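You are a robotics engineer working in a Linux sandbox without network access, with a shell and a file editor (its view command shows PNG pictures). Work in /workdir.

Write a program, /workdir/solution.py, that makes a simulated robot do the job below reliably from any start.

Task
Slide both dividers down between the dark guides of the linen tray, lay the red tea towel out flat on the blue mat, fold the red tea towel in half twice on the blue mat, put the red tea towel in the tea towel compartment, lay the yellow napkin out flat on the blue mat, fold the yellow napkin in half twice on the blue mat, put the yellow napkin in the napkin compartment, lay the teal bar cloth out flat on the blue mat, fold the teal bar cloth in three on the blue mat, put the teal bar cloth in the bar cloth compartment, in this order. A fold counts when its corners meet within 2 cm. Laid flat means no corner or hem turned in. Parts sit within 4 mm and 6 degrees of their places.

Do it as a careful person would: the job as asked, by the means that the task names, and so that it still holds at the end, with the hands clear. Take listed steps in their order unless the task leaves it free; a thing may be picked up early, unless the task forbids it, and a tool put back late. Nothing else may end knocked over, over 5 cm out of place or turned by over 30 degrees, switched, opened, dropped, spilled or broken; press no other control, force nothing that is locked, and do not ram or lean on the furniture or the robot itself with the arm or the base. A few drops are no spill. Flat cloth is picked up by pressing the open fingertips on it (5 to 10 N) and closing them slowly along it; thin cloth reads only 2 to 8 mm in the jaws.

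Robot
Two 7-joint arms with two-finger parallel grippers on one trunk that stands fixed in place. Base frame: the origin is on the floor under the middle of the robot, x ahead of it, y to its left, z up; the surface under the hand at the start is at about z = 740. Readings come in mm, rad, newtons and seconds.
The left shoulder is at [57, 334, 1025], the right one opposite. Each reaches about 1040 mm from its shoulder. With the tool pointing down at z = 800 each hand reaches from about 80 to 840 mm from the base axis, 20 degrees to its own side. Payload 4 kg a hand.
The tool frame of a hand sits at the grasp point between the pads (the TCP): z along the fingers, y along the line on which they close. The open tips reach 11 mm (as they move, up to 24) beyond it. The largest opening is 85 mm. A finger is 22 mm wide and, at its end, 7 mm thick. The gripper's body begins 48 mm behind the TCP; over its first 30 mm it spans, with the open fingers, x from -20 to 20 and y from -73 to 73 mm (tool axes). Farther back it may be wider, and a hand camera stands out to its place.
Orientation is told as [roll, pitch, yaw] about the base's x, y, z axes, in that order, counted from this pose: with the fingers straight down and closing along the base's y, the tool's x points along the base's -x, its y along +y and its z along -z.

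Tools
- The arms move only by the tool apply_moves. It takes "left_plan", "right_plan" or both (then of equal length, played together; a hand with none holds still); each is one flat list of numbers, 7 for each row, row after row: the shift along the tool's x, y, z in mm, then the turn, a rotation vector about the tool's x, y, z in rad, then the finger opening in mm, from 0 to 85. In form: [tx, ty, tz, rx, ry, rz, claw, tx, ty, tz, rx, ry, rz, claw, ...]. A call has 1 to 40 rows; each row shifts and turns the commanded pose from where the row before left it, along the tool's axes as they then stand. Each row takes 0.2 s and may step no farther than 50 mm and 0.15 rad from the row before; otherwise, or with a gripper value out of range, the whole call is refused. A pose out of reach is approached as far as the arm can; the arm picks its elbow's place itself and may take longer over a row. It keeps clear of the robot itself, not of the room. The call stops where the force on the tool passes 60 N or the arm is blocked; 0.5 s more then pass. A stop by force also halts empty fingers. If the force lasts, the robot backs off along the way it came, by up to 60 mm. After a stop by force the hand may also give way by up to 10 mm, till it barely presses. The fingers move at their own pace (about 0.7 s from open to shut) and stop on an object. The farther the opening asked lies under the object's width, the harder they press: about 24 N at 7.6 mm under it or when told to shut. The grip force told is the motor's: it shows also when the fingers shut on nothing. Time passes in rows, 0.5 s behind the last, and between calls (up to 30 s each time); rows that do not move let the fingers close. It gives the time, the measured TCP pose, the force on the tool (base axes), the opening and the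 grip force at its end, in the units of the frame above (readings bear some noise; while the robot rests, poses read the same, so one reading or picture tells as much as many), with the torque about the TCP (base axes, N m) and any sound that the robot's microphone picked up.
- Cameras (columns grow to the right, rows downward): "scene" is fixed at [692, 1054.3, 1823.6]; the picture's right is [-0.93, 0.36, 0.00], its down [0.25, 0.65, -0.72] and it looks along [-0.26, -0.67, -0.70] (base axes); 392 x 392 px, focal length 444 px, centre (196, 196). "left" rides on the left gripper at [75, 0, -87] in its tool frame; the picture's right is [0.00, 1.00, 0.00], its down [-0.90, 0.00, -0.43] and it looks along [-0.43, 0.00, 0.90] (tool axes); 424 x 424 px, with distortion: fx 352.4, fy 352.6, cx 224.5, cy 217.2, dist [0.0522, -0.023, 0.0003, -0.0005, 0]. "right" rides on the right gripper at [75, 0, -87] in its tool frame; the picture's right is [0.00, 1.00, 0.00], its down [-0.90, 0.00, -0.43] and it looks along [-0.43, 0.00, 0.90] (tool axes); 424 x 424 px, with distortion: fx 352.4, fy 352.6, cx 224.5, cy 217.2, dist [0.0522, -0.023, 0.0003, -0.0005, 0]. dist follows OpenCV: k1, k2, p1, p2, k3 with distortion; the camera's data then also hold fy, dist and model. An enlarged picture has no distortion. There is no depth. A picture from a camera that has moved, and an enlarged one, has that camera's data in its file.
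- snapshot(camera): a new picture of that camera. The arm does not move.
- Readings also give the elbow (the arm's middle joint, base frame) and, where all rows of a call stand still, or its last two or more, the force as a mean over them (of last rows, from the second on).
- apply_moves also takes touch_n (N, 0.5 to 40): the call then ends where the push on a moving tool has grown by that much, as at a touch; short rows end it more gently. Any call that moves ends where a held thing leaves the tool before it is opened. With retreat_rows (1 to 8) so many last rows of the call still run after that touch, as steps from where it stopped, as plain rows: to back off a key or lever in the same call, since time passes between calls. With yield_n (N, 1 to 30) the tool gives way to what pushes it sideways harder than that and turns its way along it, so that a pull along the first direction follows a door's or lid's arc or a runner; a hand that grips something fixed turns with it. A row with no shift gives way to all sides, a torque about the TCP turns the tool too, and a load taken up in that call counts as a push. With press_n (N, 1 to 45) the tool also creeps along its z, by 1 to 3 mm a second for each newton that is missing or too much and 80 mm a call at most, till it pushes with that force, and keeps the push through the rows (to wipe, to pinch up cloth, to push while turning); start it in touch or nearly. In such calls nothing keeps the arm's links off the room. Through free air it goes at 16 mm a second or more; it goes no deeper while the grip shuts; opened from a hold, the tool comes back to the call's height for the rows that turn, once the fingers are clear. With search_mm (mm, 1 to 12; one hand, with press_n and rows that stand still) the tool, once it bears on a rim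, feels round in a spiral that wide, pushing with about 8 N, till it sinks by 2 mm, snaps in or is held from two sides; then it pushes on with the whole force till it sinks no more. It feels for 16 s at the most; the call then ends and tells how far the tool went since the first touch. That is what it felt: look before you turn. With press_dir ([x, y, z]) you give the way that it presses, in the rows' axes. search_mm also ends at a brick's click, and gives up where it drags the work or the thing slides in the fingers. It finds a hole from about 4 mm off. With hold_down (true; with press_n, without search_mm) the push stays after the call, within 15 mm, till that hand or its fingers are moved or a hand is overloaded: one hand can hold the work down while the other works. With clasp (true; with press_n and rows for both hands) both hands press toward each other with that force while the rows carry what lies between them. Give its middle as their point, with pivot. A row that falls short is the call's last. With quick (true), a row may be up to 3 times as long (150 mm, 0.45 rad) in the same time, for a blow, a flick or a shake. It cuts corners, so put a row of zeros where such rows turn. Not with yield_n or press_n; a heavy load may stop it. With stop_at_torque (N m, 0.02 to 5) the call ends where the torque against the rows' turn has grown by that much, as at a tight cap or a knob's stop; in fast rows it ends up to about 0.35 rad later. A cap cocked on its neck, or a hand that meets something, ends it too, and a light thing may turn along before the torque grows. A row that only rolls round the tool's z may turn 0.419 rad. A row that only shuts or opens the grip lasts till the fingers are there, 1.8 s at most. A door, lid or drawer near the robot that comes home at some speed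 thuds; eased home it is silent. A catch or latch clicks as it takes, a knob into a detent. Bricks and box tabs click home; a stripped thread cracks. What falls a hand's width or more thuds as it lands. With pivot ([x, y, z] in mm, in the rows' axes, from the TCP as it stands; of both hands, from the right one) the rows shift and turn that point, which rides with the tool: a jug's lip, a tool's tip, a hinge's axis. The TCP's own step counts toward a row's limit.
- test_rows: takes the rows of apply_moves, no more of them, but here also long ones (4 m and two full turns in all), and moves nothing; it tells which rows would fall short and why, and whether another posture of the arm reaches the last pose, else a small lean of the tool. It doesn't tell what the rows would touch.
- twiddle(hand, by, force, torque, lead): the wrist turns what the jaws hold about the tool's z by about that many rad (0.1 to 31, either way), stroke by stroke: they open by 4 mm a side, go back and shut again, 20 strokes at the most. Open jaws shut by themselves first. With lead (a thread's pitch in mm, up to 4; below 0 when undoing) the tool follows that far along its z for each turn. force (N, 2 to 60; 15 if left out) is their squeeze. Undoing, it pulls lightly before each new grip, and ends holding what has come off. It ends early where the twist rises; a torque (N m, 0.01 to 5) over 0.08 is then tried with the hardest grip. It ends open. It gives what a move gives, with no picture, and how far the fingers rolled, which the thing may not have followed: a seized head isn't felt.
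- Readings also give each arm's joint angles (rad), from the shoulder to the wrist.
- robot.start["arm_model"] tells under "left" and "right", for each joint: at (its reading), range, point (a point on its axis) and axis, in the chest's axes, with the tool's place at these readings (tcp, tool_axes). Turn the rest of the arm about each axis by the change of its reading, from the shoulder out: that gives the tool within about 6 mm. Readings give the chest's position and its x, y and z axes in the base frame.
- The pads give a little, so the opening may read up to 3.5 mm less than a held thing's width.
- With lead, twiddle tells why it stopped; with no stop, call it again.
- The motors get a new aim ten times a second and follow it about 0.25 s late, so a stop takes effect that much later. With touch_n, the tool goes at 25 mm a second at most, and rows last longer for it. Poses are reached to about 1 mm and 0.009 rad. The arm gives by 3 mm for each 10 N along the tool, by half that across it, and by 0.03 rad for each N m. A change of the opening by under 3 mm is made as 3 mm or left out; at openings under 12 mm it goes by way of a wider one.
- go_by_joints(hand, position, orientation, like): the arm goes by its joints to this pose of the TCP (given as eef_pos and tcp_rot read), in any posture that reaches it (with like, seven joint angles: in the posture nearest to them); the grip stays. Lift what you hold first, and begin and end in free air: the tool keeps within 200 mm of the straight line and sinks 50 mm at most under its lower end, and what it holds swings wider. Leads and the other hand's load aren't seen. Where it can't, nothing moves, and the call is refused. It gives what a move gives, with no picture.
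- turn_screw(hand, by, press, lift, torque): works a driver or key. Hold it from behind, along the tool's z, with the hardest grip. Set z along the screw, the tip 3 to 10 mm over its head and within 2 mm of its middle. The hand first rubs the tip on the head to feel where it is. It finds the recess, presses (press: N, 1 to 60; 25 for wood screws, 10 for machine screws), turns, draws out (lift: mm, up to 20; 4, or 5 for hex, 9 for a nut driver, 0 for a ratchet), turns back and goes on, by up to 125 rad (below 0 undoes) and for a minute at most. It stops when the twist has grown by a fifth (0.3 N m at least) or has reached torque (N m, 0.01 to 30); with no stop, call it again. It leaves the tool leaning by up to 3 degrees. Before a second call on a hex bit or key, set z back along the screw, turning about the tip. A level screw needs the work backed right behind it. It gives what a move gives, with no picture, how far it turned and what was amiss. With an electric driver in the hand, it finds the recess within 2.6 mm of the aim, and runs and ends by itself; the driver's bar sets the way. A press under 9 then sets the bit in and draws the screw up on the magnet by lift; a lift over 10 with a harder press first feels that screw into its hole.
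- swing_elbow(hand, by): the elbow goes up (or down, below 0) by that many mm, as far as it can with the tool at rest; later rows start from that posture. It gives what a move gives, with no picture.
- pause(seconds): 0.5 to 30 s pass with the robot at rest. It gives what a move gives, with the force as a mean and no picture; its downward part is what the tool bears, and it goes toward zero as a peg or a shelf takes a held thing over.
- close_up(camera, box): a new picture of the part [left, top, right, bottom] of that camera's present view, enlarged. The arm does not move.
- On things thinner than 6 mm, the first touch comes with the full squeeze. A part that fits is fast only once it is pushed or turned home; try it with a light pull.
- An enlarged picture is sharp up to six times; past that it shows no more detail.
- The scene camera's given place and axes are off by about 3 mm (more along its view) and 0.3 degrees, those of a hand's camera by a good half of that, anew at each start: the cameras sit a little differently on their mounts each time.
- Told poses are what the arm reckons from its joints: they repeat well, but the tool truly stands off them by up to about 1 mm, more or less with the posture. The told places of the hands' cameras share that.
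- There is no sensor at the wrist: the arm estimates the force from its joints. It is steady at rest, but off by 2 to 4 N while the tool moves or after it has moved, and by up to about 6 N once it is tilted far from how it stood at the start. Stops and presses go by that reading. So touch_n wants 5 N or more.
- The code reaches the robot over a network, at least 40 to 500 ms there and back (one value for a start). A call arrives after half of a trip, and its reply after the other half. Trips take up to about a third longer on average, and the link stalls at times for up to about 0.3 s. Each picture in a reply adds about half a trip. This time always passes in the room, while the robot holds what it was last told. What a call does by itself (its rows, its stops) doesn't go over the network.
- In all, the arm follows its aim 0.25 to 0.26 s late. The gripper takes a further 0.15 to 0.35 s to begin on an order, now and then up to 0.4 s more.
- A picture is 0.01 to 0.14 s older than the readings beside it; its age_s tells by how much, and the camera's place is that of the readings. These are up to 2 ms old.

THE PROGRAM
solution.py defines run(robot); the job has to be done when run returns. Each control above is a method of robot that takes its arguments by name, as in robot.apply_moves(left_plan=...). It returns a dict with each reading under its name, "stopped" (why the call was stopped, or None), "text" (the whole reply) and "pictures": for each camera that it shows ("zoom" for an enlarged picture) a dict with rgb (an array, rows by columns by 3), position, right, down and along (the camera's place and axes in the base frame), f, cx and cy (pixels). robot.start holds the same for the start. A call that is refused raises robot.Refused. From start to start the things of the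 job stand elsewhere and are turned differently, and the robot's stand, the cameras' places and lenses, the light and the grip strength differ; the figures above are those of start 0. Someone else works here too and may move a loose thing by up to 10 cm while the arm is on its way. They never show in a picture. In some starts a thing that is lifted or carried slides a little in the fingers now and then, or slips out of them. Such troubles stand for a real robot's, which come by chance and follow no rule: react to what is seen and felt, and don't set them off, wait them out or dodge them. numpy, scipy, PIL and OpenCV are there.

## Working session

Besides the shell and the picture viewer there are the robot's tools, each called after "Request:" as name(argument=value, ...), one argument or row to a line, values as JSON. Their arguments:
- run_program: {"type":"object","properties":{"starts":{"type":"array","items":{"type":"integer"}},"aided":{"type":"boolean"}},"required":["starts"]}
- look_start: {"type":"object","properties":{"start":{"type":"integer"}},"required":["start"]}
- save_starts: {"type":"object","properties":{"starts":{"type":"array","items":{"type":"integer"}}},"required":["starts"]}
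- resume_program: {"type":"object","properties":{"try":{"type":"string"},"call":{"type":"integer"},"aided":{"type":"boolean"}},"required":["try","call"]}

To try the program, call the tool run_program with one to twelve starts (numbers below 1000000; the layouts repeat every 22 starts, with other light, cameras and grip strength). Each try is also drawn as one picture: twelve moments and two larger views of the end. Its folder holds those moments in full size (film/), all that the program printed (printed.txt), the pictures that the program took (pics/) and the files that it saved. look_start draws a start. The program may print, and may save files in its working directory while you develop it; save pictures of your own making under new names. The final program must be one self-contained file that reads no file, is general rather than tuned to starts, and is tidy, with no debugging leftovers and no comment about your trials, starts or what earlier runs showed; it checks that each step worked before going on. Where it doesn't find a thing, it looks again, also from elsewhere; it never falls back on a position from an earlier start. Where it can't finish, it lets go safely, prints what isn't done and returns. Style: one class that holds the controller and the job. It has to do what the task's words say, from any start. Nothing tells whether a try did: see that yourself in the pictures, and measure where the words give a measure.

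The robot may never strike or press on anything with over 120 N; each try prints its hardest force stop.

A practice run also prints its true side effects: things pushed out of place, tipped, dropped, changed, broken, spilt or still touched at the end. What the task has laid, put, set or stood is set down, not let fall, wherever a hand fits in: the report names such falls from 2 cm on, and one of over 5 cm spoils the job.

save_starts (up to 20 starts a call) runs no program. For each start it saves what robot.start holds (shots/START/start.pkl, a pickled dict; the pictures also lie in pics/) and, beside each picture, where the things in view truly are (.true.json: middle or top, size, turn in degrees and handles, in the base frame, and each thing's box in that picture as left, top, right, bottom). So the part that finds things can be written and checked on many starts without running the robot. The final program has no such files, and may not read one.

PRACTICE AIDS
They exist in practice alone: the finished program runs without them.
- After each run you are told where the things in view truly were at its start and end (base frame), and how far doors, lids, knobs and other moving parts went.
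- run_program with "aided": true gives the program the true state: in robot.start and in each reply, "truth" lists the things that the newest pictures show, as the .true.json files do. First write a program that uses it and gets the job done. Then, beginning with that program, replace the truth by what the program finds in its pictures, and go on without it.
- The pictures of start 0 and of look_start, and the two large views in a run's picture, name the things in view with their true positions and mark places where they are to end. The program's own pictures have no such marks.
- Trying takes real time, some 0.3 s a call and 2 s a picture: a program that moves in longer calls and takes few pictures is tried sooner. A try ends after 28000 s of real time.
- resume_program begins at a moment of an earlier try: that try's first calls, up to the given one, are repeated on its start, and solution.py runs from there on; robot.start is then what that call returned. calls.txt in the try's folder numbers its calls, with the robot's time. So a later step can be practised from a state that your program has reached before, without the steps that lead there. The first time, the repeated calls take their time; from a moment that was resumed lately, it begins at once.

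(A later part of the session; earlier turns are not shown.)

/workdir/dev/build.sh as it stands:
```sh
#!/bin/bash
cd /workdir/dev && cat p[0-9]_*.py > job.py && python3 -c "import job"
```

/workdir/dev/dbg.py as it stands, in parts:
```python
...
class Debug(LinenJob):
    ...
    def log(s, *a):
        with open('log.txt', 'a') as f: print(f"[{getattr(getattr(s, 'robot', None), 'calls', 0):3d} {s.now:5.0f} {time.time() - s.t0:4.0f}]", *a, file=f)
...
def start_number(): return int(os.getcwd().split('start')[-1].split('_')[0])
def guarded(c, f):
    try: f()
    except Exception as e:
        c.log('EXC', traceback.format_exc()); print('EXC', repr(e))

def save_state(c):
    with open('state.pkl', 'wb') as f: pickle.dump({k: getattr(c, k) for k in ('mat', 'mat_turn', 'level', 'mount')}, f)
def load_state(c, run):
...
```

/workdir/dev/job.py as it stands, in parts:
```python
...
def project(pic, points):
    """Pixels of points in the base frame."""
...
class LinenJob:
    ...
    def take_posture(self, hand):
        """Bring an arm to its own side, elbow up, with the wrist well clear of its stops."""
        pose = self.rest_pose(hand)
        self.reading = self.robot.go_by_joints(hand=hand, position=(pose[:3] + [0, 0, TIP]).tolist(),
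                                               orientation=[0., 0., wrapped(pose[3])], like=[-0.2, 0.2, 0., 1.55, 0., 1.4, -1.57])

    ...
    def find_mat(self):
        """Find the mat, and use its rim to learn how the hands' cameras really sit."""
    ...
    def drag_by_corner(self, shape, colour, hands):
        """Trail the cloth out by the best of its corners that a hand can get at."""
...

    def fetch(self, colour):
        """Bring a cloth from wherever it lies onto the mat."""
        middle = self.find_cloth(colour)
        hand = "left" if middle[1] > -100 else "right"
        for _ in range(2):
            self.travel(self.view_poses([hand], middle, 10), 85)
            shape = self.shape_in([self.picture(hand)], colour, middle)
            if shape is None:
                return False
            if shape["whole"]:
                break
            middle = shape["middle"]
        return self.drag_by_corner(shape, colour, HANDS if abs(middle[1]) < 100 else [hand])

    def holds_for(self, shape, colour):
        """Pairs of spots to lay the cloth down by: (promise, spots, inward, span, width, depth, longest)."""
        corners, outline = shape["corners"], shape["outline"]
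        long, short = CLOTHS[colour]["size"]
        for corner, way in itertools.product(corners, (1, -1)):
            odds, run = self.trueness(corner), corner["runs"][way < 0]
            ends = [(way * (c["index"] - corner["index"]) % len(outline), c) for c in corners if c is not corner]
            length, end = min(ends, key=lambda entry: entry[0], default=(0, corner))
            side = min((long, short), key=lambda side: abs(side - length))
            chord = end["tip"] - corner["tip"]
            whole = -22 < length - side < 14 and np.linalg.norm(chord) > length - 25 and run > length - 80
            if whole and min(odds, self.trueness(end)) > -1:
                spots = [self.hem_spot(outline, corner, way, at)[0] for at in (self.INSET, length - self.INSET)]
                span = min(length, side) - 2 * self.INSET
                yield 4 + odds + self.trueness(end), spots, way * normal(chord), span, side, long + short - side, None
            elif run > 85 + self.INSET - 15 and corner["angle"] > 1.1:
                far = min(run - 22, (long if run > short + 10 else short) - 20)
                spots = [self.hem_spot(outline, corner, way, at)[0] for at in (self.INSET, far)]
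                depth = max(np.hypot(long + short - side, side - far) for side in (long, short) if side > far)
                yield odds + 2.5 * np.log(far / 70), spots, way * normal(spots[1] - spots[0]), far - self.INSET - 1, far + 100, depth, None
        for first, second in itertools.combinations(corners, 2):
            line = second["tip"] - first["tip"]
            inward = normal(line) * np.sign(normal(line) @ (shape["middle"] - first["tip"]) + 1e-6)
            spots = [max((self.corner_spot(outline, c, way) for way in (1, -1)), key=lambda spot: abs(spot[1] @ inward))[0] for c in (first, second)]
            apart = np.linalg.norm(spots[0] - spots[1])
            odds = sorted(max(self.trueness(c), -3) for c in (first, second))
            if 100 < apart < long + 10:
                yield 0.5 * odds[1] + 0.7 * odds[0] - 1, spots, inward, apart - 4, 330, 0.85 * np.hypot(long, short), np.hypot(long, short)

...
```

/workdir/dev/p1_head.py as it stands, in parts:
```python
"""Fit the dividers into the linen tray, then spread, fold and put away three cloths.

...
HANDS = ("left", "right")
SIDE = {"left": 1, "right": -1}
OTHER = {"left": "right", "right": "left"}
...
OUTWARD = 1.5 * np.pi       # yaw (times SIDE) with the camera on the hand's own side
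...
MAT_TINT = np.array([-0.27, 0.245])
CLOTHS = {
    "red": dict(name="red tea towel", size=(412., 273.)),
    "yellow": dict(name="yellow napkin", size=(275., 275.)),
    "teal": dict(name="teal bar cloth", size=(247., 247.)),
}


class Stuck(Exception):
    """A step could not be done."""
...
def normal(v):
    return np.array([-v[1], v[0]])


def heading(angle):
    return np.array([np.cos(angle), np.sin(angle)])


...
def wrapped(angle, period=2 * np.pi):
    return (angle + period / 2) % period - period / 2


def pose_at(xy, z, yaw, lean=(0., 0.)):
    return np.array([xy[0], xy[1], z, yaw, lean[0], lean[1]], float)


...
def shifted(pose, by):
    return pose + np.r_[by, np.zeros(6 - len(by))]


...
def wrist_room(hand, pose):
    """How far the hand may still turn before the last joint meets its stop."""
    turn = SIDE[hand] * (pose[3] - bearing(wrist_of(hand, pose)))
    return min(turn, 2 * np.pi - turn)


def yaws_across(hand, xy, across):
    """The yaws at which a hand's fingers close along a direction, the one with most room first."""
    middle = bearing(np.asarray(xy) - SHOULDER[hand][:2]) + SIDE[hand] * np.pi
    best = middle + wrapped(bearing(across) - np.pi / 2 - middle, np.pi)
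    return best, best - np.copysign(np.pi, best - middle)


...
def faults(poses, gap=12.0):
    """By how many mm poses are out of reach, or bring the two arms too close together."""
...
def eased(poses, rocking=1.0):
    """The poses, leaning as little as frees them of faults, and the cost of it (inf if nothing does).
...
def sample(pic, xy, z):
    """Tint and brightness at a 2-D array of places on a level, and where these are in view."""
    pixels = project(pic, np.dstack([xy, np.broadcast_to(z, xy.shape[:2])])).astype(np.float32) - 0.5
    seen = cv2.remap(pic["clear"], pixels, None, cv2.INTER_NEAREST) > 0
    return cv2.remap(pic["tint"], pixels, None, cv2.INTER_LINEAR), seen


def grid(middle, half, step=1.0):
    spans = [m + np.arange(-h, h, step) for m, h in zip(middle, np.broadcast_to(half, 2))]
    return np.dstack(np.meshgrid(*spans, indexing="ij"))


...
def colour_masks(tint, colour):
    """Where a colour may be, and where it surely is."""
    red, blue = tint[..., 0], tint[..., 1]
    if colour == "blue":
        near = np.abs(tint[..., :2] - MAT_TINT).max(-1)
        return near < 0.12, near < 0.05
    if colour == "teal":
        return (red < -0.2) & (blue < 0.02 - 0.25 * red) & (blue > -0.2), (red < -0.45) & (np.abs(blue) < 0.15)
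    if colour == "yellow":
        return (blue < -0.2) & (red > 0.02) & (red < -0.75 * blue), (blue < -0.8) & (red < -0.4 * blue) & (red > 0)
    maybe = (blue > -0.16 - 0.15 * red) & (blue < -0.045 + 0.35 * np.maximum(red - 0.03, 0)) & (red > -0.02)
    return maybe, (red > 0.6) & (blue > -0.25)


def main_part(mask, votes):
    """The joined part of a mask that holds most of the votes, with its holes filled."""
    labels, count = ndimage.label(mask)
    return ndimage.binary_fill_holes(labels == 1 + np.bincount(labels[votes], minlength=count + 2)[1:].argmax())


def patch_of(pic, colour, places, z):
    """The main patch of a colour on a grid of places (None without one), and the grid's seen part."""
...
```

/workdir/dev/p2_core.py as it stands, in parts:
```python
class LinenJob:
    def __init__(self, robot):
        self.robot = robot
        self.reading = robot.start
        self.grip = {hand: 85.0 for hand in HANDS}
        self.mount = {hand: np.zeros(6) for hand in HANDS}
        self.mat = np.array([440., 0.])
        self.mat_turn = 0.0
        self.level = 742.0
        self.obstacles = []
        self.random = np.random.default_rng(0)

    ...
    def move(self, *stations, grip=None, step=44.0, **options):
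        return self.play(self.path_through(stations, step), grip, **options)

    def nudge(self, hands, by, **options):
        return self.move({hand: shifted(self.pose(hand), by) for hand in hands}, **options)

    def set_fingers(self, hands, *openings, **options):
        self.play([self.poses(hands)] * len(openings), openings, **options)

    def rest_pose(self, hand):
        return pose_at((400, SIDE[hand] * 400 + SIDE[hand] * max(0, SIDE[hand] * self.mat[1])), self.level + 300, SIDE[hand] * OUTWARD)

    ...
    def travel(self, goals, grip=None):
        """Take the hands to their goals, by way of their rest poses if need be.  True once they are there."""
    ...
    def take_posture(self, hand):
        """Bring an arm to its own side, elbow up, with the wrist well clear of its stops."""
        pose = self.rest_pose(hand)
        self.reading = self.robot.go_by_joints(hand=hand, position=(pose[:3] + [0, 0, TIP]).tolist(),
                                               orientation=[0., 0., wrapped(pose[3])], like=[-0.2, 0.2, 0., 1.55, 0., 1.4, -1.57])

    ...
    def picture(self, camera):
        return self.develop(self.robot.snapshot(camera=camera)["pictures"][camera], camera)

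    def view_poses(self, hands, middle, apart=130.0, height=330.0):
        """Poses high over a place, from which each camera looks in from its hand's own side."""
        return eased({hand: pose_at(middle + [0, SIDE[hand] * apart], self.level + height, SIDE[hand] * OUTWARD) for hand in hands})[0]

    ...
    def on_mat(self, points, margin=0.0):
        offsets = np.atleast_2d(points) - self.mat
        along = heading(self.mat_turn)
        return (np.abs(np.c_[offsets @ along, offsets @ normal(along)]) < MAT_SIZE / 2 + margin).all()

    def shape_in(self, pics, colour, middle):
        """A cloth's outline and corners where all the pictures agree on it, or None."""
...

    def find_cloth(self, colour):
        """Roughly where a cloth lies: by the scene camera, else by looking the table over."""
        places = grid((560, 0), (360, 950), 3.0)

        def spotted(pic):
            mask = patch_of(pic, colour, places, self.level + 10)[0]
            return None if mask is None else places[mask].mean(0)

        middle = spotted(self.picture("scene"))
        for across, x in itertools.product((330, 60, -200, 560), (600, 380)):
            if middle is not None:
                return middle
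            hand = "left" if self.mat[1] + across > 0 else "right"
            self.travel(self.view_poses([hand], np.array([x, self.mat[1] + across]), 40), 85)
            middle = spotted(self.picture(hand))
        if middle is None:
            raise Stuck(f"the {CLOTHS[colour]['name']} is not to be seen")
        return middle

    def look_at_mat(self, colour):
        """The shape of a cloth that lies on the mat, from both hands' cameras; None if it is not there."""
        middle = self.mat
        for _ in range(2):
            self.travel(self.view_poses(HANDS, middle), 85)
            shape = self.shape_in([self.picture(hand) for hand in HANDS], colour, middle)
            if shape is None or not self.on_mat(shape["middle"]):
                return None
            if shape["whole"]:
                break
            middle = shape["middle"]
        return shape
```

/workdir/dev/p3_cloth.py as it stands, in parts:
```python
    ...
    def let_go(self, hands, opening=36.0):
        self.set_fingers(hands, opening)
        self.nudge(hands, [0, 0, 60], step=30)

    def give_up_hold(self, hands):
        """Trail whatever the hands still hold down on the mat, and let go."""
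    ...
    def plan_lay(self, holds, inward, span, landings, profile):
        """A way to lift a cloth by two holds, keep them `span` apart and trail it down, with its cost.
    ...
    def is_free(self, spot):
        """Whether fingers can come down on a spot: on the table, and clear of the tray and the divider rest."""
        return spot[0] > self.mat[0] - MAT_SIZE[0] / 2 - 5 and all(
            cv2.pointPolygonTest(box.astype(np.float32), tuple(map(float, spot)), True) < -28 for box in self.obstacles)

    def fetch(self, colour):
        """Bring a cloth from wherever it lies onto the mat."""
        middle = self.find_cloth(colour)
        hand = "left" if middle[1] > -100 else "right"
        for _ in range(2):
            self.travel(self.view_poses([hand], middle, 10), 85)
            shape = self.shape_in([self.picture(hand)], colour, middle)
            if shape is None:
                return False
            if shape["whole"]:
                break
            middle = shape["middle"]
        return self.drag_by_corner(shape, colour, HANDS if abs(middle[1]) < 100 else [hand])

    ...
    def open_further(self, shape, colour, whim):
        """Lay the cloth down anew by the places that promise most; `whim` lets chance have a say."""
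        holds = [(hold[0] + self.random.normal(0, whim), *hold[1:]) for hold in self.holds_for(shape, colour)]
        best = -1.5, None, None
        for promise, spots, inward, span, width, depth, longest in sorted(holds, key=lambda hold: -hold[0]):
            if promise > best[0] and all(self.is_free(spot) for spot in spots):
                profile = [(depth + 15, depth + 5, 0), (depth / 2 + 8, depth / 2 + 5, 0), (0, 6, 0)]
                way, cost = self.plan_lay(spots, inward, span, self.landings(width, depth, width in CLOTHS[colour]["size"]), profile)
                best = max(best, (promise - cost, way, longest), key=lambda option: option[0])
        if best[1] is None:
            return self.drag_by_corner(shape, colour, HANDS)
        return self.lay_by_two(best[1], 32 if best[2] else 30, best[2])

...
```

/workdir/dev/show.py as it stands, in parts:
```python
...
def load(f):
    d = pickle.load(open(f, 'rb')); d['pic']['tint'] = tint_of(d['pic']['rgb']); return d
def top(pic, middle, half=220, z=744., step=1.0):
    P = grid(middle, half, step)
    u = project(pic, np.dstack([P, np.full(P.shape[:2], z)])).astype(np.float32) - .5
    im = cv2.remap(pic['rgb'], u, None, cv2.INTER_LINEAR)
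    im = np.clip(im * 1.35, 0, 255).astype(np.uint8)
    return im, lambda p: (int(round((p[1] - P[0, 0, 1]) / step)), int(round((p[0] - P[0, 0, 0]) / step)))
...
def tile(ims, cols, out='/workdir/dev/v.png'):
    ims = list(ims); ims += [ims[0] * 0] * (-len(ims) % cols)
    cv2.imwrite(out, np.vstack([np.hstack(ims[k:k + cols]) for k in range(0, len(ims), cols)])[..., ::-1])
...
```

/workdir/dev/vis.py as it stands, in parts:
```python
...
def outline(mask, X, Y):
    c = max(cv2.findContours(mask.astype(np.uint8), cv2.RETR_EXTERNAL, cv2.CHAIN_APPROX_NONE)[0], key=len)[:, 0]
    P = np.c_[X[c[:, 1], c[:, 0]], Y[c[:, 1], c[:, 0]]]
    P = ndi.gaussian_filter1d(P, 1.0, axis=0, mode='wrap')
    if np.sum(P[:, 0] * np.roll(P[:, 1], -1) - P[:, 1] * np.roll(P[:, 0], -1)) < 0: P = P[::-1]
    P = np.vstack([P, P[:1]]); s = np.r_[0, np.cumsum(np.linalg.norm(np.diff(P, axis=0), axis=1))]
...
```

View /workdir/dev/v.png

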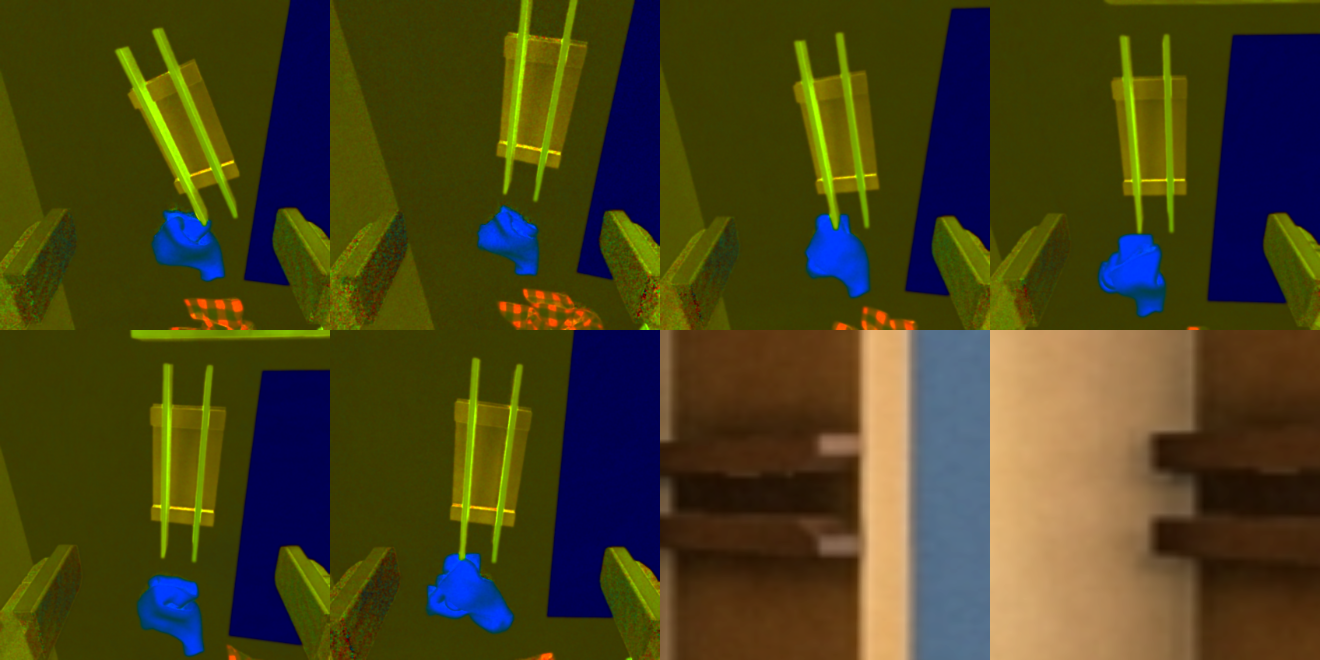

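```bash
cd /workdir/dev; python3 - <<'P'
s=open('p1_head.py').read()
s=s.replace('''CLOTHS = {
    "red": dict(name="red tea towel", size=(412., 273.)),
    "yellow": dict(name="yellow napkin", size=(275., 275.)),
    "teal": dict(name="teal bar cloth", size=(247., 247.)),
}
''','''TRAY = np.array([493., 296., 48.])
DIVIDER = np.array([277., 6., 40.])
SLOTS = (60.5, -120.5)      # along the tray, from its middle
CLOTHS = {
    "red": dict(name="red tea towel", size=(412., 273.), compartment=151.),
    "yellow": dict(name="yellow napkin", size=(275., 275.), compartment=-30.),
    "teal": dict(name="teal bar cloth", size=(247., 247.), compartment=-181.),
}
''')
s=s.replace('''    if colour == "teal":
        return (red''','''    if colour == "bamboo":
        maybe = (blue < -0.22) & (red < -0.85 * blue) & (red > -0.33 * blue)
        return maybe, maybe & (blue > -0.7)
    if colour == "teal":
        return (red''')
s=s.rstrip('\n')+'''


# A box is the vector [x, y, z, yaw, pitch, roll].  A view is a camera's place, a level, and the
# points on that level behind the outline of what the camera sees of bamboo.

def box_axes(box):
    return Rotation.from_euler("ZYX", box[3:]).as_matrix()


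def box_corners(box, size):
    return box[:3] + np.array(list(itertools.product((-0.5, 0.5), repeat=3))) * size @ box_axes(box).T


def footprint(box, size):
    return cv2.convexHull(box_corners(box, size)[:, :2].astype(np.float32))[:, 0].astype(float)


def off_box(views, box, size):
    """How far each point of the views lies outside a box's outline."""
    corners, distances = box_corners(box, size), []
    for eye, z, points in views:
        shadow = eye[:2] + (corners[:, :2] - eye[:2]) * (eye[2] - z) / (eye[2] - corners[:, 2:])
        hull = shadow[cv2.convexHull(shadow.astype(np.float32), returnPoints=False)[:, 0]]
        out = -normal((np.roll(hull, -1, 0) - hull).T)
        out /= np.linalg.norm(out, axis=0)
        distances.append((points @ out - (hull * out.T).sum(1)).max(1))
    return np.concatenate(distances)


def fit_box(views, box, size, free, scales):
    """The box that fits the views best when its `free` entries may change, with ever less regard for strays."""
    box, units = box.copy(), np.array([1, 1, 1, 0.007, 0.007, 0.05])[free]

    def misfit(x):
        trial = box.copy()
        trial[free] += x * units
        return np.r_[off_box(views, trial, size), 0.05 * x]

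    for scale in scales:
        box[free] += units * optimize.least_squares(misfit, np.zeros(len(free)), loss="arctan", f_scale=scale, max_nfev=15, ftol=1e-4).x
    return box


def view_of(pic, mask, seen, places, z):
    contours = cv2.findContours(mask.astype(np.uint8), cv2.RETR_EXTERNAL, cv2.CHAIN_APPROX_NONE)[0]
    columns, rows = np.vstack([np.zeros((0, 1, 2), int), *contours])[::3, 0].T
    inside = ndimage.binary_erosion(seen, iterations=4)[rows, columns]
    return pic["position"], z, places[rows[inside], columns[inside]]


def without(views, dropped):
    parts = np.split(dropped, np.cumsum([len(points) for _, _, points in views])[:-1])
    return [(eye, z, points[~part]) for (eye, z, points), part in zip(views, parts)]


'''
open('p1_head.py','w').write(s)

s=open('p2_core.py').read()
old=s[s.index('    def find_cloth(self, colour):'):s.index('    def look_at_mat')]
new='''    def search(self, spotted, name):
        """Roughly where a thing lies: by the scene camera, else by looking the table over."""
        places = grid((560, 0), (360, 950), 3.0)
        mask = spotted(self.picture("scene"), places)
        for across, x in itertools.product((-60, 330, -400, 120, 560), (620, 380)):
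            if mask is not None:
                break
            hand = "left" if self.mat[1] + across > 0 else "right"
            self.travel(self.view_poses([hand], np.array([x, self.mat[1] + across]), 40), 85)
            mask = spotted(self.picture(hand), places)
        if mask is None:
            raise Stuck(f"the {name} is not to be seen")
        return places[mask].mean(0)

'''
s=s.replace(old,new).replace('''        self.obstacles = []
''','''        self.tray = self.tray_in_scene = None
        self.obstacles = []
''')
open('p2_core.py','w').write(s)
s=open('p3_cloth.py').read()
s=s.replace('''        middle = self.find_cloth(colour)
''','''        middle = self.search(lambda pic, places: patch_of(pic, colour, places, self.level + 10)[0], CLOTHS[colour]["name"])
''')
s=s.replace('''for box in self.obstacles)''','''for box in self.obstacles + [footprint(self.tray, TRAY)])''')
s=s.replace('''way, cost = self.plan_lay(spots, inward, span,''','''way, cost = self.plan_lay([(spot, inward) for spot in spots], inward, span,''')
open('p3_cloth.py','w').write(s)
P
git -C /workdir status >/dev/null 2>&1 || true
mv p3_cloth.py p4_cloth.py; mv p4_fold.py p5_fold.py 2>/dev/null; ls p*.py
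cat > p3_tray.py <<'E'

    # ------------------------------------------------------------------ the tray and its dividers

    def tray_patch(self, pic, places):
        """The tray's patch on a grid of places (None without it), and the grid's seen part."""
        patch, seen = patch_of(pic, "bamboo", places, self.level + 46)
        return (patch if patch is not None and patch.sum() * (places[1, 0, 0] - places[0, 0, 0]) ** 2 > 35000 else None), seen

    def tray_by_scene(self, start):
        pic, places = self.picture("scene"), grid(start[:2], 400, 2.0)
        patch, seen = self.tray_patch(pic, places)
        return start if patch is None else fit_box([view_of(pic, patch, seen, places, self.level + 46)], start, TRAY, [0, 1, 3], (40, 12, 4))

    def tray_has_moved(self):
        now = self.tray_by_scene(self.tray_in_scene)
        return np.abs(box_corners(now, TRAY) - box_corners(self.tray_in_scene, TRAY)).max() > 12

    def in_tray(self, along, height):
        return self.tray[:3] + [*along * heading(self.tray[3]), height - TRAY[2] / 2]

    def find_tray(self):
        """Find the tray by its rim, and which way round it stands by its dark guides."""
        middle = self.search(lambda pic, places: self.tray_patch(pic, places)[0], "linen tray")
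        for _ in range(4):
            places, views, pics, seen_of_it = grid(middle, 420), [], [], []
            for shift, yaw in ((-40, -OUTWARD), (40, np.pi - OUTWARD)):
                self.travel(eased({"right": pose_at(middle + [0, shift], self.level + 400, yaw)})[0], 85)
                pics.append(self.picture("right"))
                patch, seen = self.tray_patch(pics[-1], places)
                if patch is not None:
                    views.append(view_of(pics[-1], patch, seen, places, self.level + 46))
                    seen_of_it.append(places[patch])
            if not views:
                middle = self.search(lambda pic, places: self.tray_patch(pic, places)[0], "linen tray")
                continue
            centre, size, turn = cv2.minAreaRect(np.vstack(seen_of_it).astype(np.float32))
            tray = np.array([*centre, self.level + 22, np.radians(turn + 90 * (size[0] < size[1])), 0, 0])
            tray = fit_box(views, tray, TRAY, [0, 1, 3], (15, 4))
            if np.linalg.norm(tray[:2] - middle) < 70 and (np.abs(off_box(views, tray, TRAY)) < 3).mean() > 0.6:
                break
            middle = tray[:2]
        else:
            raise Stuck("the rim of the linen tray is not to be seen")
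        posts = np.array([[slot + a, b] for slot in SLOTS for a in (-7, 7) for b in (-136, 136)]) @ box_axes(tray)[:2, :2].T
        light = [np.median(np.concatenate([tint[seen][:, 2] for tint, seen in (sample(pic, (tray[:2] + way * posts)[None], tray[2]) for pic in pics)]))
                 for way in (1, -1)]
        tray[3] += np.pi * (light[0] > light[1])
        self.tray, self.tray_in_scene = tray, self.tray_by_scene(tray)

    def strips_in(self, pic, places):
        """The long patches of bamboo outside the tray on a grid of places, and the grid's seen part."""
        tint, seen = sample(pic, places, self.level + 24)
        step = places[1, 0, 0] - places[0, 0, 0]
        off_tray = off_box([(pic["position"], self.level + 24, places.reshape(-1, 2))], self.tray, TRAY).reshape(seen.shape)
        seen &= off_tray > 4 + 4 * step
        yellow = colour_masks(tint, "yellow")[1] & seen & (tint[..., 2] > np.log(60))
        seen &= cv2.distanceTransform((~ndimage.binary_opening(yellow)).astype(np.uint8), cv2.DIST_L2, 3) * step > 30
        labels = ndimage.label(colour_masks(tint, "bamboo")[0] & seen, np.ones((3, 3)))[0]
        long = [k + 1 for k, spans in enumerate(ndimage.find_objects(labels)) if max(s.stop - s.start for s in spans) * step > 60]
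        return np.where(np.isin(labels, long), labels, 0), seen

    def dividers_in(self, pics, middle):
        """The boxes of the dividers that the pictures show."""
        places, views, guesses, found = grid(middle, 280, 0.8), [], [], []
        for pic in pics:
            labels, seen = self.strips_in(pic, places)
            views.append(view_of(pic, labels > 0, seen, places, self.level + 24))
            for label in np.unique(labels)[1:]:
                centre, size, turn = cv2.minAreaRect(places[labels == label].astype(np.float32))
                yaw = np.radians(turn + 90 * (size[0] < size[1]))
                if max(size) > 200:
                    guesses += [np.array([*centre + across * normal(heading(yaw)), self.level + z, yaw, 0, roll])
                                for across in np.arange(-(min(size) // 16), min(size) // 16 + 1) * 8
                                for z, roll in ((22, 0), (21, np.pi / 2), (3, np.pi / 2), (16, 1), (16, -1))]

        def worth(box, leeway):
            off = off_box(views, box, DIVIDER)
            return (np.abs(off) < leeway).sum() - 2 * (off < -2 * leeway).sum()

        while guesses and len(found) < 2:
            guesses.sort(key=lambda box: -worth(box, 4))
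            box = max((fit_box(views, box, DIVIDER, list(range(6)), (6, 1.5)) for box in guesses[:6]), key=lambda box: worth(box, 1.5))
            if worth(box, 1.5) < 60 * len(pics):
                break
            found.append(box)
            views = without(views, off_box(views, box, DIVIDER) < 3)
        return found

    def find_dividers(self, middle=None):
        """The dividers that are not in the tray, sought first at a place if one is given."""
        def spotted(pic, places):
            labels = self.strips_in(pic, places)[0]
            return main_part(labels, labels > 0) if labels.any() else None

        for _ in range(4):
            middle = self.search(spotted, "divider") if middle is None else middle
            pics = []
            for shift in (-110, 30):
                self.travel(self.view_poses(HANDS, middle + [shift, 0], 110, 290), 85)
                pics += [self.picture(hand) for hand in HANDS]
            found = self.dividers_in(pics, middle)
            if found and np.linalg.norm(found[0][:2] - middle) < 90:
                return found
            middle = found[0][:2] if found else None
        raise Stuck("a divider is not to be seen")

    @staticmethod
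    def lie_of(box):
        """Whether a divider stands on its edge, and its axis that points up."""
        axes = box_axes(box)
        standing = abs(axes[2, 2]) > 0.8
        up = axes[:, 2 if standing else 1]
        return standing, up * np.sign(up[2])

    @staticmethod
    def holding(hold, centre, yaw, tilt=0.0):
        """The pose of a hand that holds a divider on edge, off its middle and leaning along it."""
        offset, lean = hold
        return pose_at(centre[:2] + offset * heading(yaw), centre[2] + 2 - offset * tilt, yaw, (lean + tilt) * heading(yaw))

    def plan_hold(self, hand, box, goal, across):
        """How a hand can take a divider from its box to a goal: (hold, pose that takes it, yaw at the goal), or None."""
        standing, up = self.lie_of(box)
        holds = sorted(itertools.product((0, 40, -40, 80, -80), (0, 0.2, -0.2, 0.4, -0.4)), key=lambda hold: abs(hold[0]) / 130 + abs(hold[1]))
        for hold, yaw, later in itertools.product(holds, yaws_across(hand, box[:2], normal(heading(box[3]))), yaws_across(hand, goal[:2], across)):
            take = shifted(self.holding(hold, box[:3] - 9 * (not standing) * up, yaw, up[:2] @ heading(yaw)),
                           [0, 0, 0, 0, *normal(heading(yaw)) * np.arcsin(normal(heading(yaw)) @ up[:2]) * (not standing)])
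            poses = [shifted(pose, [0, 0, z]) for pose in (take, self.holding(hold, goal, later)) for z in (0, 75)]
            if all(faults({hand: pose}).max() == 0 and wrist_room(hand, pose) > 0.25 for pose in poses):
                return hold, take, later
        return None

    def take_divider(self, hand, box, pose):
        """Grip a divider and draw it up.  True if the hand has it."""
        standing = self.lie_of(box)[0]
        opening, width = (26, DIVIDER[1]) if standing else (56, DIVIDER[2])
        if not self.travel({hand: shifted(pose, [0, 0, 110]), OTHER[hand]: self.rest_pose(OTHER[hand])}, opening):
            return False
        pic, places = self.picture(hand), grid(box[:2], 150, 0.8)
        labels, seen = self.strips_in(pic, places)
        if (np.abs(off_box([view_of(pic, labels > 0, seen, places, self.level + 24)], box, DIVIDER)) < 3).sum() < 50:
            return False
        self.move({hand: shifted(pose, [0, 0, 30])})
        if not self.move({hand: pose}, step=6, touch_n=7):
            if self.pose(hand)[2] > pose[2] + 9:
                return False
            self.nudge([hand], [0, 0, 3])
        self.set_fingers([hand], 0)
        if abs(self.width(hand) - width) > 5:
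            self.let_go([hand], opening)
            return False
        return self.nudge([hand], [0, 0, self.level + 105 - pose[2]], step=25) and self.holds([hand])

    def stand_divider(self, hand, hold, spot, yaw):
        """Set the held divider down on its edge."""
        pose = self.holding(hold, spot, yaw)
        if self.move({hand: shifted(pose, [0, 0, 85])}, {hand: shifted(pose, [0, 0, 35])}):
            self.move({hand: shifted(pose, [0, 0, -8])}, step=5, touch_n=8)
            self.set_fingers([hand], 0, 0, 0, press_n=5)
        self.let_go([hand], 30)

    def turn_on_edge(self, giver, offset, spot):
        """Pass a divider that is held flat to the other hand, which takes it by its faces; gives that hand's hold."""
        taker = OTHER[giver]
        centre, along = spot + [0, 0, 90], np.array([1., 0.])
        yaws = {hand: yaws_across(hand, centre[:2], normal(along))[0] for hand in HANDS}
        grips = {giver: offset * heading(yaws[giver])}
        grips[taker] = grips[giver] - 70 * np.copysign(1, grips[giver] @ along) * along
        ups = {hand: np.array([0, SIDE[hand], 1]) / np.sqrt(2) for hand in HANDS}

        def at(hand, back):
            tips = centre + [*grips[hand], 0] + back * ups[hand]
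            return pose_at(tips, tips[2], yaws[hand], (0, SIDE[hand] * np.pi / 4))

        self.set_fingers([taker], 40)
        if not (self.move({giver: at(giver, -5)}) and self.move({taker: at(taker, 150)}, {taker: at(taker, 40)})
                and self.move({taker: at(taker, 2)}, step=6, touch_n=7)):
            return None
        self.set_fingers([taker], 0)
        if not self.holds([taker]):
            return None
        self.set_fingers([giver], 60)
        self.move({giver: at(giver, 150)}, {giver: self.rest_pose(giver)})
        return grips[taker] @ heading(yaws[taker]), 0.0

    def slide_in(self, hold, seat, yaw):
        """Lower the held divider between its guides, one end first.  True if it is home."""
        def at(shift, height, tilt):
            return {"right": self.holding(hold, seat + [*shift * heading(yaw), height], yaw, tilt)}

        if not self.move(at(-3, 80, 0.07), at(-3, 62, 0.07)) or self.tray_has_moved():
            return False
        self.move(at(-3, 39, 0.07), step=5, touch_n=8)
        touched = not self.move(at(5.5, 39, 0.07), step=1.2, touch_n=6)
        shift = (self.pose("right")[:2] - at(0, 39, 0.07)["right"][:2]) @ heading(yaw) - (2.6 if touched else 2.0)
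        self.move(at(shift, 39, 0.07), at(shift, 24, 0), at(shift, -8, 0), step=5, touch_n=9)
        if self.holds(["right"]):
            self.set_fingers(["right"], 0, 0, 0, press_n=8)
        if self.holds(["right"]) and self.pose("right")[2] > seat[2] + 12:
            self.nudge(["right"], [0, 0, 60], step=25)
            return False
        self.let_go(["right"], 26)
        return self.is_seated(seat, yaw)

    def is_seated(self, seat, yaw):
        """Feel whether a divider's top edge is level with the rim near both of its ends."""
        for way in (1, -1):
            pose = self.holding((90 * way, 0), seat + [0, 0, DIVIDER[2] / 2 - 2], yaw)
            self.travel(eased({"right": shifted(pose, [0, 0, 45])}, 20)[0], 0)
            if self.move(eased({"right": shifted(pose, [0, 0, -7])}, 20)[0], step=5, touch_n=8) or abs(self.pose("right")[2] - pose[2]) > 4.5:
                return False
        return True

    def fit_divider(self, slot):
        """Bring a divider from wherever it is, and however it lies, between the guides of a slot."""
        spot = np.array([self.mat[0], np.clip(-60, self.mat[1] - 90, self.mat[1] + 90), self.level + 20])
        near = None
        for _ in range(10):
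            if self.tray_has_moved():
                self.find_tray()
            seat, across = self.in_tray(slot, 28), heading(self.tray[3])
            found = self.find_dividers(near)
            if len(found) == 2 and not self.obstacles:
                self.obstacles = [footprint(np.r_[(found[0] + found[1])[:3] / 2, found[0][3], 0, 0], np.array([180, 100, 20]))]
            box = min(found, key=lambda box: box[0] + 200 * (not self.lie_of(box)[0]))
            near, standing = box[:2], self.lie_of(box)[0]
            errands = [("right", seat)] * standing + [("left", spot), ("right", spot)]
            plans = [(hand, goal, self.plan_hold(hand, box, goal, across)) for hand, goal in errands]
            hand, goal, plan = next((entry for entry in plans if entry[2]), plans[0])
            if plan is None:
                raise Stuck("a divider is out of reach")
            hold, pose, yaw = plan
            if not self.take_divider(hand, box, pose):
                continue
            if not standing:
                hold, hand = self.turn_on_edge(hand, hold[0], spot), OTHER[hand]
                yaw = yaws_across(hand, spot[:2], across)[0]
                if hold is None:
                    self.give_up_hold(HANDS)
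                    near = spot[:2]
                    continue
            if goal is seat and self.slide_in(hold, seat, yaw):
                return
            near = None
            if self.holds([hand]):
                self.stand_divider(hand, hold, spot, yaw)
                near = spot[:2]
        raise Stuck("a divider does not go between its guides")
E
./build.sh; cat > /tmp/t.py <<'P'
import sys,time; sys.path.insert(0,'/workdir/dev')
from show import *
np.set_printoptions(precision=2, suppress=True, linewidth=200)
class R: start={}
for n in (2,6,13,15,10,19):
    c=LinenJob(R); c.__dict__.update(pickle.load(open(f'/workdir/runs/027_start{n}/state.pkl','rb')))
    ds=[load(f) for f in sorted(glob.glob(f'/workdir/runs/027_start{n}/shot*_tray.pkl'))[:2]]
    tr=[t for d in ds for t in d['truth'] if 'tray' in t['name']][0]
    places=grid(tr['centre'][:2],420); views=[]
    for d in ds:
        patch,seen=c.tray_patch(d['pic'],places); views.append(view_of(d['pic'],patch,seen,places,c.level+46))
    b=fit_box(views,np.array([tr['centre'][0]+9,tr['centre'][1]-8,c.level+22,0.03,0,0]),TRAY,[0,1,3],(15,4)); c.tray=b
    posts = np.array([[slot + a, b] for slot in SLOTS for a in (-7, 7) for b in (-136, 136)]) @ box_axes(b)[:2, :2].T
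    light = [np.median(np.concatenate([tint[seen][:, 2] for tint, seen in (sample(d['pic'], (b[:2] + way * posts)[None], b[2]) for d in ds)])) for way in (1, -1)]
    print(n,'tray',b[:4]-[*tr['centre'],0],(np.abs(off_box(views,b,TRAY))<3).mean(),np.median(off_box(views,b,TRAY)),np.array(light))
    d=load(glob.glob(f'/workdir/runs/027_start{n}/shot*_scene.pkl')[0]); c.picture=lambda cam:d['pic']; print('  scene',c.tray_by_scene(b)-b, [ (l==k).sum() for l in [c.strips_in(d['pic'],grid((560, 0), (360, 950), 3.0))[0]] for k in np.unique(l)[1:]])
    ds=[load(f) for f in sorted(glob.glob(f'/workdir/runs/027_start{n}/shot*_rest.pkl'))]
    T=[t for t in ds[0]['truth'] if t['name']=='bamboo divider']; t0=time.time()
    for b in c.dividers_in([d['pic'] for d in ds],np.array(T[0]['centre'][:2])):
        t=min(T,key=lambda t:np.linalg.norm(b[:3]-t['centre'])); print('  div',b[:3]-t['centre'],np.degrees(wrapped(b[3:]-[np.radians(t['yaw']),0,0],np.pi)),round(time.time()-t0,1))
P
python3 /tmp/t.py
```

```text
p1_head.py
p2_core.py
p4_cloth.py
p5_fold.py
peeks.py
2 tray [-0.45  0.83  0.    0.  ] 0.997610513739546 -0.9720701804286023 [3.31 4.12]
  scene [  6.52 -11.41   0.     0.01   0.     0.  ] [np.int64(763), np.int64(181), np.int64(778), np.int64(447), np.int64(86)]
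  div [-0.85  2.47  2.98] [-0.38 -0.68 -2.46] 0.6
  div [ 1.27 -3.39  4.55] [-0.3   0.78  0.95] 0.6
6 tray [-0.29 -0.75  0.   -0.  ] 0.8477611940298507 -0.7032561367378207 [3.19 4.02]
  scene [-6.78 -2.08  0.    0.    0.    0.  ] [np.int64(172), np.int64(428), np.int64(627), np.int64(395), np.int64(377), np.int64(407), np.int64(163)]
  div [-0.41 -3.07  0.68] [ 0.4  -0.01 -3.51] 0.7
  div [-1.19 -6.77  3.45] [ 0.46 -0.41  0.74] 0.7
13 tray [ 1.03  1.95  0.   -0.  ] 0.8576512455516014 -1.543217231861945 [3.15 4.05]
  scene [ 0.3  -9.42  0.    0.01  0.    0.  ] [np.int64(269), np.int64(833), np.int64(323), np.int64(467), np.int64(609), np.int64(547)]
  div [-0.05  4.29  1.04] [-0.23 -0.74 -1.8 ] 0.7
  div [ 1.84 -7.18  3.41] [-0.13 -1.35 -1.26] 0.7
15 tray [-1.05 -2.31  0.   -0.  ] 1.0 -0.4738106951124905 [3.24 4.13]
  scene [-0.71  0.02  0.    0.    0.    0.  ] [np.int64(179), np.int64(670), np.int64(660), np.int64(86)]
  div [0.3  0.87 1.47] [-0.23  1.05 -1.09] 0.7
  div [0.04 3.17 9.37] [-0.26 -1.04  3.6 ] 0.7
10 tray [-0.64  0.03  0.    0.  ] 0.97724399494311 -0.9729639705597037 [3.36 4.27]
  scene [-0.4   1.11  0.   -0.01  0.    0.  ] [np.int64(1029), np.int64(59), np.int64(524), np.int64(520)]
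  div [-0.89 -4.15  2.56] [ 0.18  0.42 -1.59] 0.6
  div [-0.44  1.75  8.35] [ 0.16 -0.34  1.85] 0.6
19 tray [ 0.02  0.45  0.   -0.  ] 0.9975932611311673 -0.4533892198620322 [2.94 3.89]
  scene [15.85 -7.74  0.    0.    0.    0.  ] [np.int64(114), np.int64(248), np.int64(69), np.int64(246), np.int64(3354)]
  div [1.19 0.81 0.33] [-0.04  0.02 -0.77] 0.8
  div [0.13 1.94 3.35] [-0.04 -0.23  0.94] 0.8
```

```bash
cd /workdir/dev; cat > /tmp/t2.py <<'P'
import sys,time; sys.path.insert(0,'/workdir/dev')
from show import *
class R: start={}
ims=[]
for n in (6,15,19):
    c=LinenJob(R); c.__dict__.update(pickle.load(open(f'/workdir/runs/027_start{n}/state.pkl','rb')))
    c.tray=np.array([*(c.mat+[85,-420]),c.level+22,0,0,0])
    d=load(glob.glob(f'/workdir/runs/027_start{n}/shot*_scene.pkl')[0]); P=grid((560, 0), (360, 950), 3.0)
    l,seen=c.strips_in(d['pic'],P)
    im=cv2.remap(d['pic']['rgb'],project(d['pic'],np.dstack([P,np.full(P.shape[:2],766)])).astype(np.float32)-.5,None,cv2.INTER_LINEAR)
    im[l>0]=(0,255,0); im[~seen]//=2; ims.append(im)
tile(ims,1,'/workdir/dev/v2.png')
ims=[]
n=15
c=LinenJob(R); c.__dict__.update(pickle.load(open(f'/workdir/runs/027_start{n}/state.pkl','rb'))); c.tray=np.array([*(c.mat+[85,-420]),c.level+22,0,0,0])
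ds=[load(f) for f in sorted(glob.glob(f'/workdir/runs/027_start{n}/shot*_rest.pkl'))]
T=[t for t in ds[0]['truth'] if t['name']=='bamboo divider']; m=np.mean([t['centre'][:2] for t in T],0)
for d in ds:
    P=grid(m,(60,180),.5); l,seen=c.strips_in(d['pic'],P); im,px=top(d['pic'],m,(60,180),c.level+24,.5)
    v=view_of(d['pic'],l>0,seen,P,c.level+24)
    for t in T:
        C=box_corners(np.array([*t['centre'],np.radians(t['yaw']),0,0]),DIVIDER); e=v[0]
        for p in e[:2]+(C[:,:2]-e[:2])*(e[2]-v[1])/(e[2]-C[:,2:]): cv2.circle(im,px(p),1,(255,0,255),-1)
    for p in v[2]: cv2.circle(im,px(p),0,(0,255,0))
    ims.append(im)
cv2.imwrite('/workdir/dev/v.png',np.hstack([cv2.imread('/workdir/dev/v2.png'),np.vstack(ims)[...,::-1]]))
P
python3 /tmp/t2.py
```

```text
(no output)
```

View /workdir/dev/v.png

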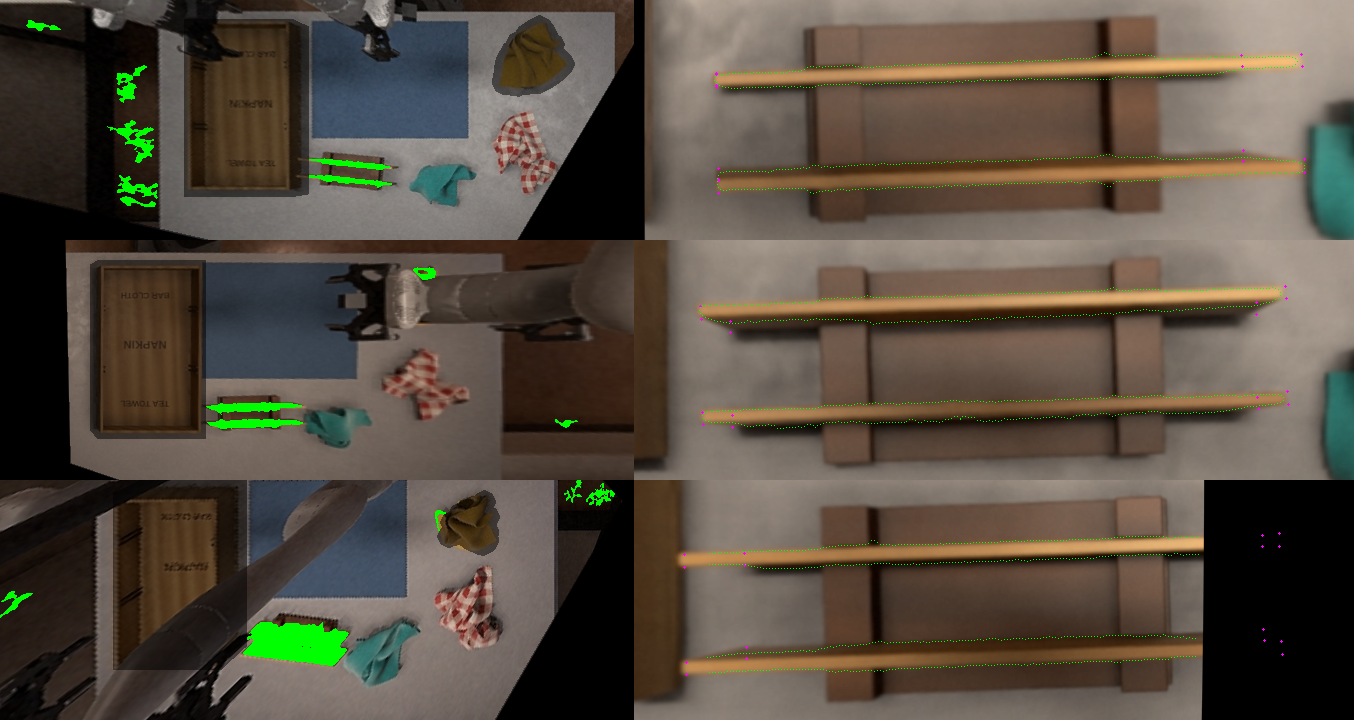

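```bash
cd /workdir/dev; mv p5_fold.py /tmp/p5; ls p*.py; python3 - <<'P'
import os
s=open('p2_core.py').read()
old=s[s.index('    def search(self'):s.index('    def look_at_mat')]
new='''    def sightings(self, spotted):
        """Rough places of a thing: by the scene camera, then by looking the table over."""
        places = grid((560, self.mat[1]), (360, 680), 3.0)
        for spot in [None] + list(itertools.product((620, 380), (-60, 330, -400, 120, 560))):
            camera = "scene" if spot is None else HANDS[int(self.mat[1] + spot[1] < 0)]
            if spot is not None:
                self.travel(self.view_poses([camera], np.array([spot[0], self.mat[1] + spot[1]]), 40), 85)
            mask = spotted(self.picture(camera), places)
            if mask is not None:
                yield places[mask].mean(0)

'''
open('p2_core.py','w').write(s.replace(old,new))
s=open('p4_cloth.py').read()
old=s[s.index('    def fetch(self'):s.index('    def holds_for')]
new='''    def fetch(self, colour):
        """Bring a cloth from wherever it lies onto the mat."""
        for middle in self.sightings(lambda pic, places: patch_of(pic, colour, places, self.level + 10)[0]):
            hand = "left" if middle[1] > -100 else "right"
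            for _ in range(2):
                self.travel(self.view_poses([hand], middle, 10), 85)
                shape = self.shape_in([self.picture(hand)], colour, middle)
                if shape is None or shape["whole"]:
                    break
                middle = shape["middle"]
            if shape is not None:
                return self.drag_by_corner(shape, colour, HANDS if abs(middle[1]) < 100 else [hand])
        raise Stuck(f"the {CLOTHS[colour]['name']} is not to be seen")

'''
open('p4_cloth.py','w').write(s.replace(old,new))
s=open('p3_tray.py').read()
old=s[s.index('    def find_tray(self'):s.index('    def strips_in')]
new='''    def tray_at(self, middle):
        """The tray's box from a close look at a place, or None; its dark guides tell which way round it stands."""
        for _ in range(3):
            places, views, pics, covered = grid(middle, 420), [], [], []
            for shift, yaw in ((-40, -OUTWARD), (40, np.pi - OUTWARD)):
                self.travel(eased({"right": pose_at(middle + [0, shift], self.level + 400, yaw)})[0], 85)
                pics.append(self.picture("right"))
                patch, seen = self.tray_patch(pics[-1], places)
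                if patch is None:
                    return None
                views.append(view_of(pics[-1], patch, seen, places, self.level + 46))
                covered.append(places[patch])
            centre, size, turn = cv2.minAreaRect(np.vstack(covered).astype(np.float32))
            tray = np.array([*centre, self.level + 22, np.radians(turn + 90 * (size[0] < size[1])), 0, 0])
            tray = fit_box(views, tray, TRAY, [0, 1, 3], (15, 4))
            if np.linalg.norm(tray[:2] - middle) < 50 and (np.abs(off_box(views, tray, TRAY)) < 3).mean() > 0.6:
                posts = np.array([[slot + a, b] for slot in SLOTS for a in (-7, 7) for b in (-136, 136)]) @ box_axes(tray)[:2, :2].T
                light = [np.median([sample(pic, (tray[:2] + way * posts)[None], tray[2])[0][0, :, 2] for pic in pics]) for way in (1, -1)]
                return tray + [0, 0, 0, np.pi * (light[0] > light[1]), 0, 0]
            middle = tray[:2]
        return None

    def find_tray(self):
        for middle in self.sightings(lambda pic, places: self.tray_patch(pic, places)[0]):
            tray = self.tray_at(middle)
            if tray is not None:
                self.travel({hand: self.rest_pose(hand) for hand in HANDS})
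                self.tray, self.tray_in_scene = tray, self.tray_by_scene(tray)
                return
        raise Stuck("the linen tray is not to be seen")

'''
s=s.replace(old,new)
s=s.replace('''            found.append(box)
''','''            if abs(wrapped(box[5], np.pi)) < 0.2 and abs(box[4]) < 0.05:
                upright = np.r_[box[:2], self.level + (20 if self.on_mat(box[:2]) else 24), box[3], 0, 0]
                box = fit_box(views, upright, DIVIDER, [0, 1, 3], (2,))
            slid = box + np.arange(-16, 16.1, 0.5)[:, None] * np.r_[box_axes(box)[:, 0], 0, 0, 0]
            worths = np.array([worth(box, 2) for box in slid])
            box = np.average(slid, 0, np.exp((worths - worths.max()) / 4))
            found.append(box)
''')
old=s[s.index('        for _ in range(4):\n            middle = self.search(spotted'):s.index('    @staticmethod\n    def lie_of')]
new='''        for middle in itertools.chain([] if near is None else [near], self.sightings(spotted)):
            for _ in range(2):
                pics = []
                for shift in (-110, 30):
                    self.travel(self.view_poses(HANDS, middle + [shift, 0], 110, 290), 85)
                    pics += [self.picture(hand) for hand in HANDS]
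                found = self.dividers_in(pics, middle)
                if not found:
                    break
                if np.linalg.norm(found[0][:2] - middle) < 90:
                    return found
                middle = found[0][:2]
        raise Stuck("a divider is not to be seen")

'''
s=s.replace(old,new).replace('def find_dividers(self, middle=None)','def find_dividers(self, near)')
s=s.replace('''            labels = self.strips_in(pic, places)[0]
''','''            labels = self.strips_in(pic, places)[0] * (np.linalg.norm(places - self.mat, axis=2) < 560)
''')
open('p3_tray.py','w').write(s)
P
cp /tmp/p5 p5_fold.py; ./build.sh; sed -i 's/^TRACE = .*/TRACE = "find_mat fetch drag_out lay_by_two stretch pinch look_at_mat spread fold fold_over give_up_hold put_away fit_divider tray_at dividers_in take_divider stand_divider turn_on_edge slide_in is_seated tray_has_moved".split()/' dbg.py; python3 /tmp/t.py | grep div; cat p3_tray.py | head -5
```

```text
p1_head.py
p2_core.py
p3_tray.py
p4_cloth.py
peeks.py
  div [-0.08  0.96 -0.  ] [-0.43  0.    0.  ] 0.8
  div [ 0.62 -1.59 -0.  ] [-0.34  0.    0.  ] 0.8
  div [-0.77 -3.49  0.  ] [0.49 0.   0.  ] 0.7
  div [-0.42 -0.44  0.  ] [0.46 0.   0.  ] 0.7
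  div [ 0.33  1.96 -0.  ] [-0.28  0.    0.  ] 0.7
  div [ 0.37 -0.36  0.  ] [-0.22  0.    0.  ] 0.7
  div [ 0.36 -0.23  0.  ] [-0.19  0.    0.  ] 0.7
  div [ 0.1  -0.97 -0.  ] [-0.12  0.    0.  ] 0.7
  div [-0.61  0.36  0.  ] [0.18 0.   0.  ] 0.6
  div [-0.41  2.15 -0.  ] [0.21 0.   0.  ] 0.6
  div [1.11 0.7  0.  ] [-0.05  0.    0.  ] 0.6
  div [-0.13  0.27 -0.  ] [-0.05  0.    0.  ] 0.6

    # ------------------------------------------------------------------ the tray and its dividers

    def tray_patch(self, pic, places):
        """The tray's patch on a grid of places (None without it), and the grid's seen part."""
```

```bash
cd /workdir; cat > solution.py <<'E'
import sys; sys.path.insert(0, '/workdir/dev')
from dbg import *
def run(robot):
    n = start_number(); c = Debug(robot)
    drops = {6: [(0, 0.0)], 10: [(8, 0.15)], 4: [(-8, -0.1), (8, 0.1)], 1: [(-150, 0.3)]}.get(n, [])
    take = c.take_divider
    def dropping(hand, box, pose):
        c.log('RES true', [(t['centre'], t['yaw'], t['tilt']) for t in c.truth if t['name'] == 'bamboo divider'])
        ok = take(hand, box, pose)
        if ok and drops and c.lie_of(box)[0]:
            dx, lean = drops.pop(0); c.nudge([hand], [dx, 0, -25 if abs(dx) < 20 else 0, 0, lean, 0]); c.set_fingers([hand], 30); c.log('RES dropped'); return False
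        return ok
    c.take_divider = dropping
    def go():
        for h in HANDS: c.take_posture(h)
        c.find_mat(); c.find_tray(); save_state(c)
        for slot in SLOTS: c.fit_divider(slot)
    guarded(c, go)
E
sed -i "s/for k in ('mat', 'mat_turn', 'level', 'mount')/for k in ('mat', 'mat_turn', 'level', 'mount', 'tray', 'tray_in_scene', 'obstacles')/" dev/dbg.py
```

```text
(no output)
```

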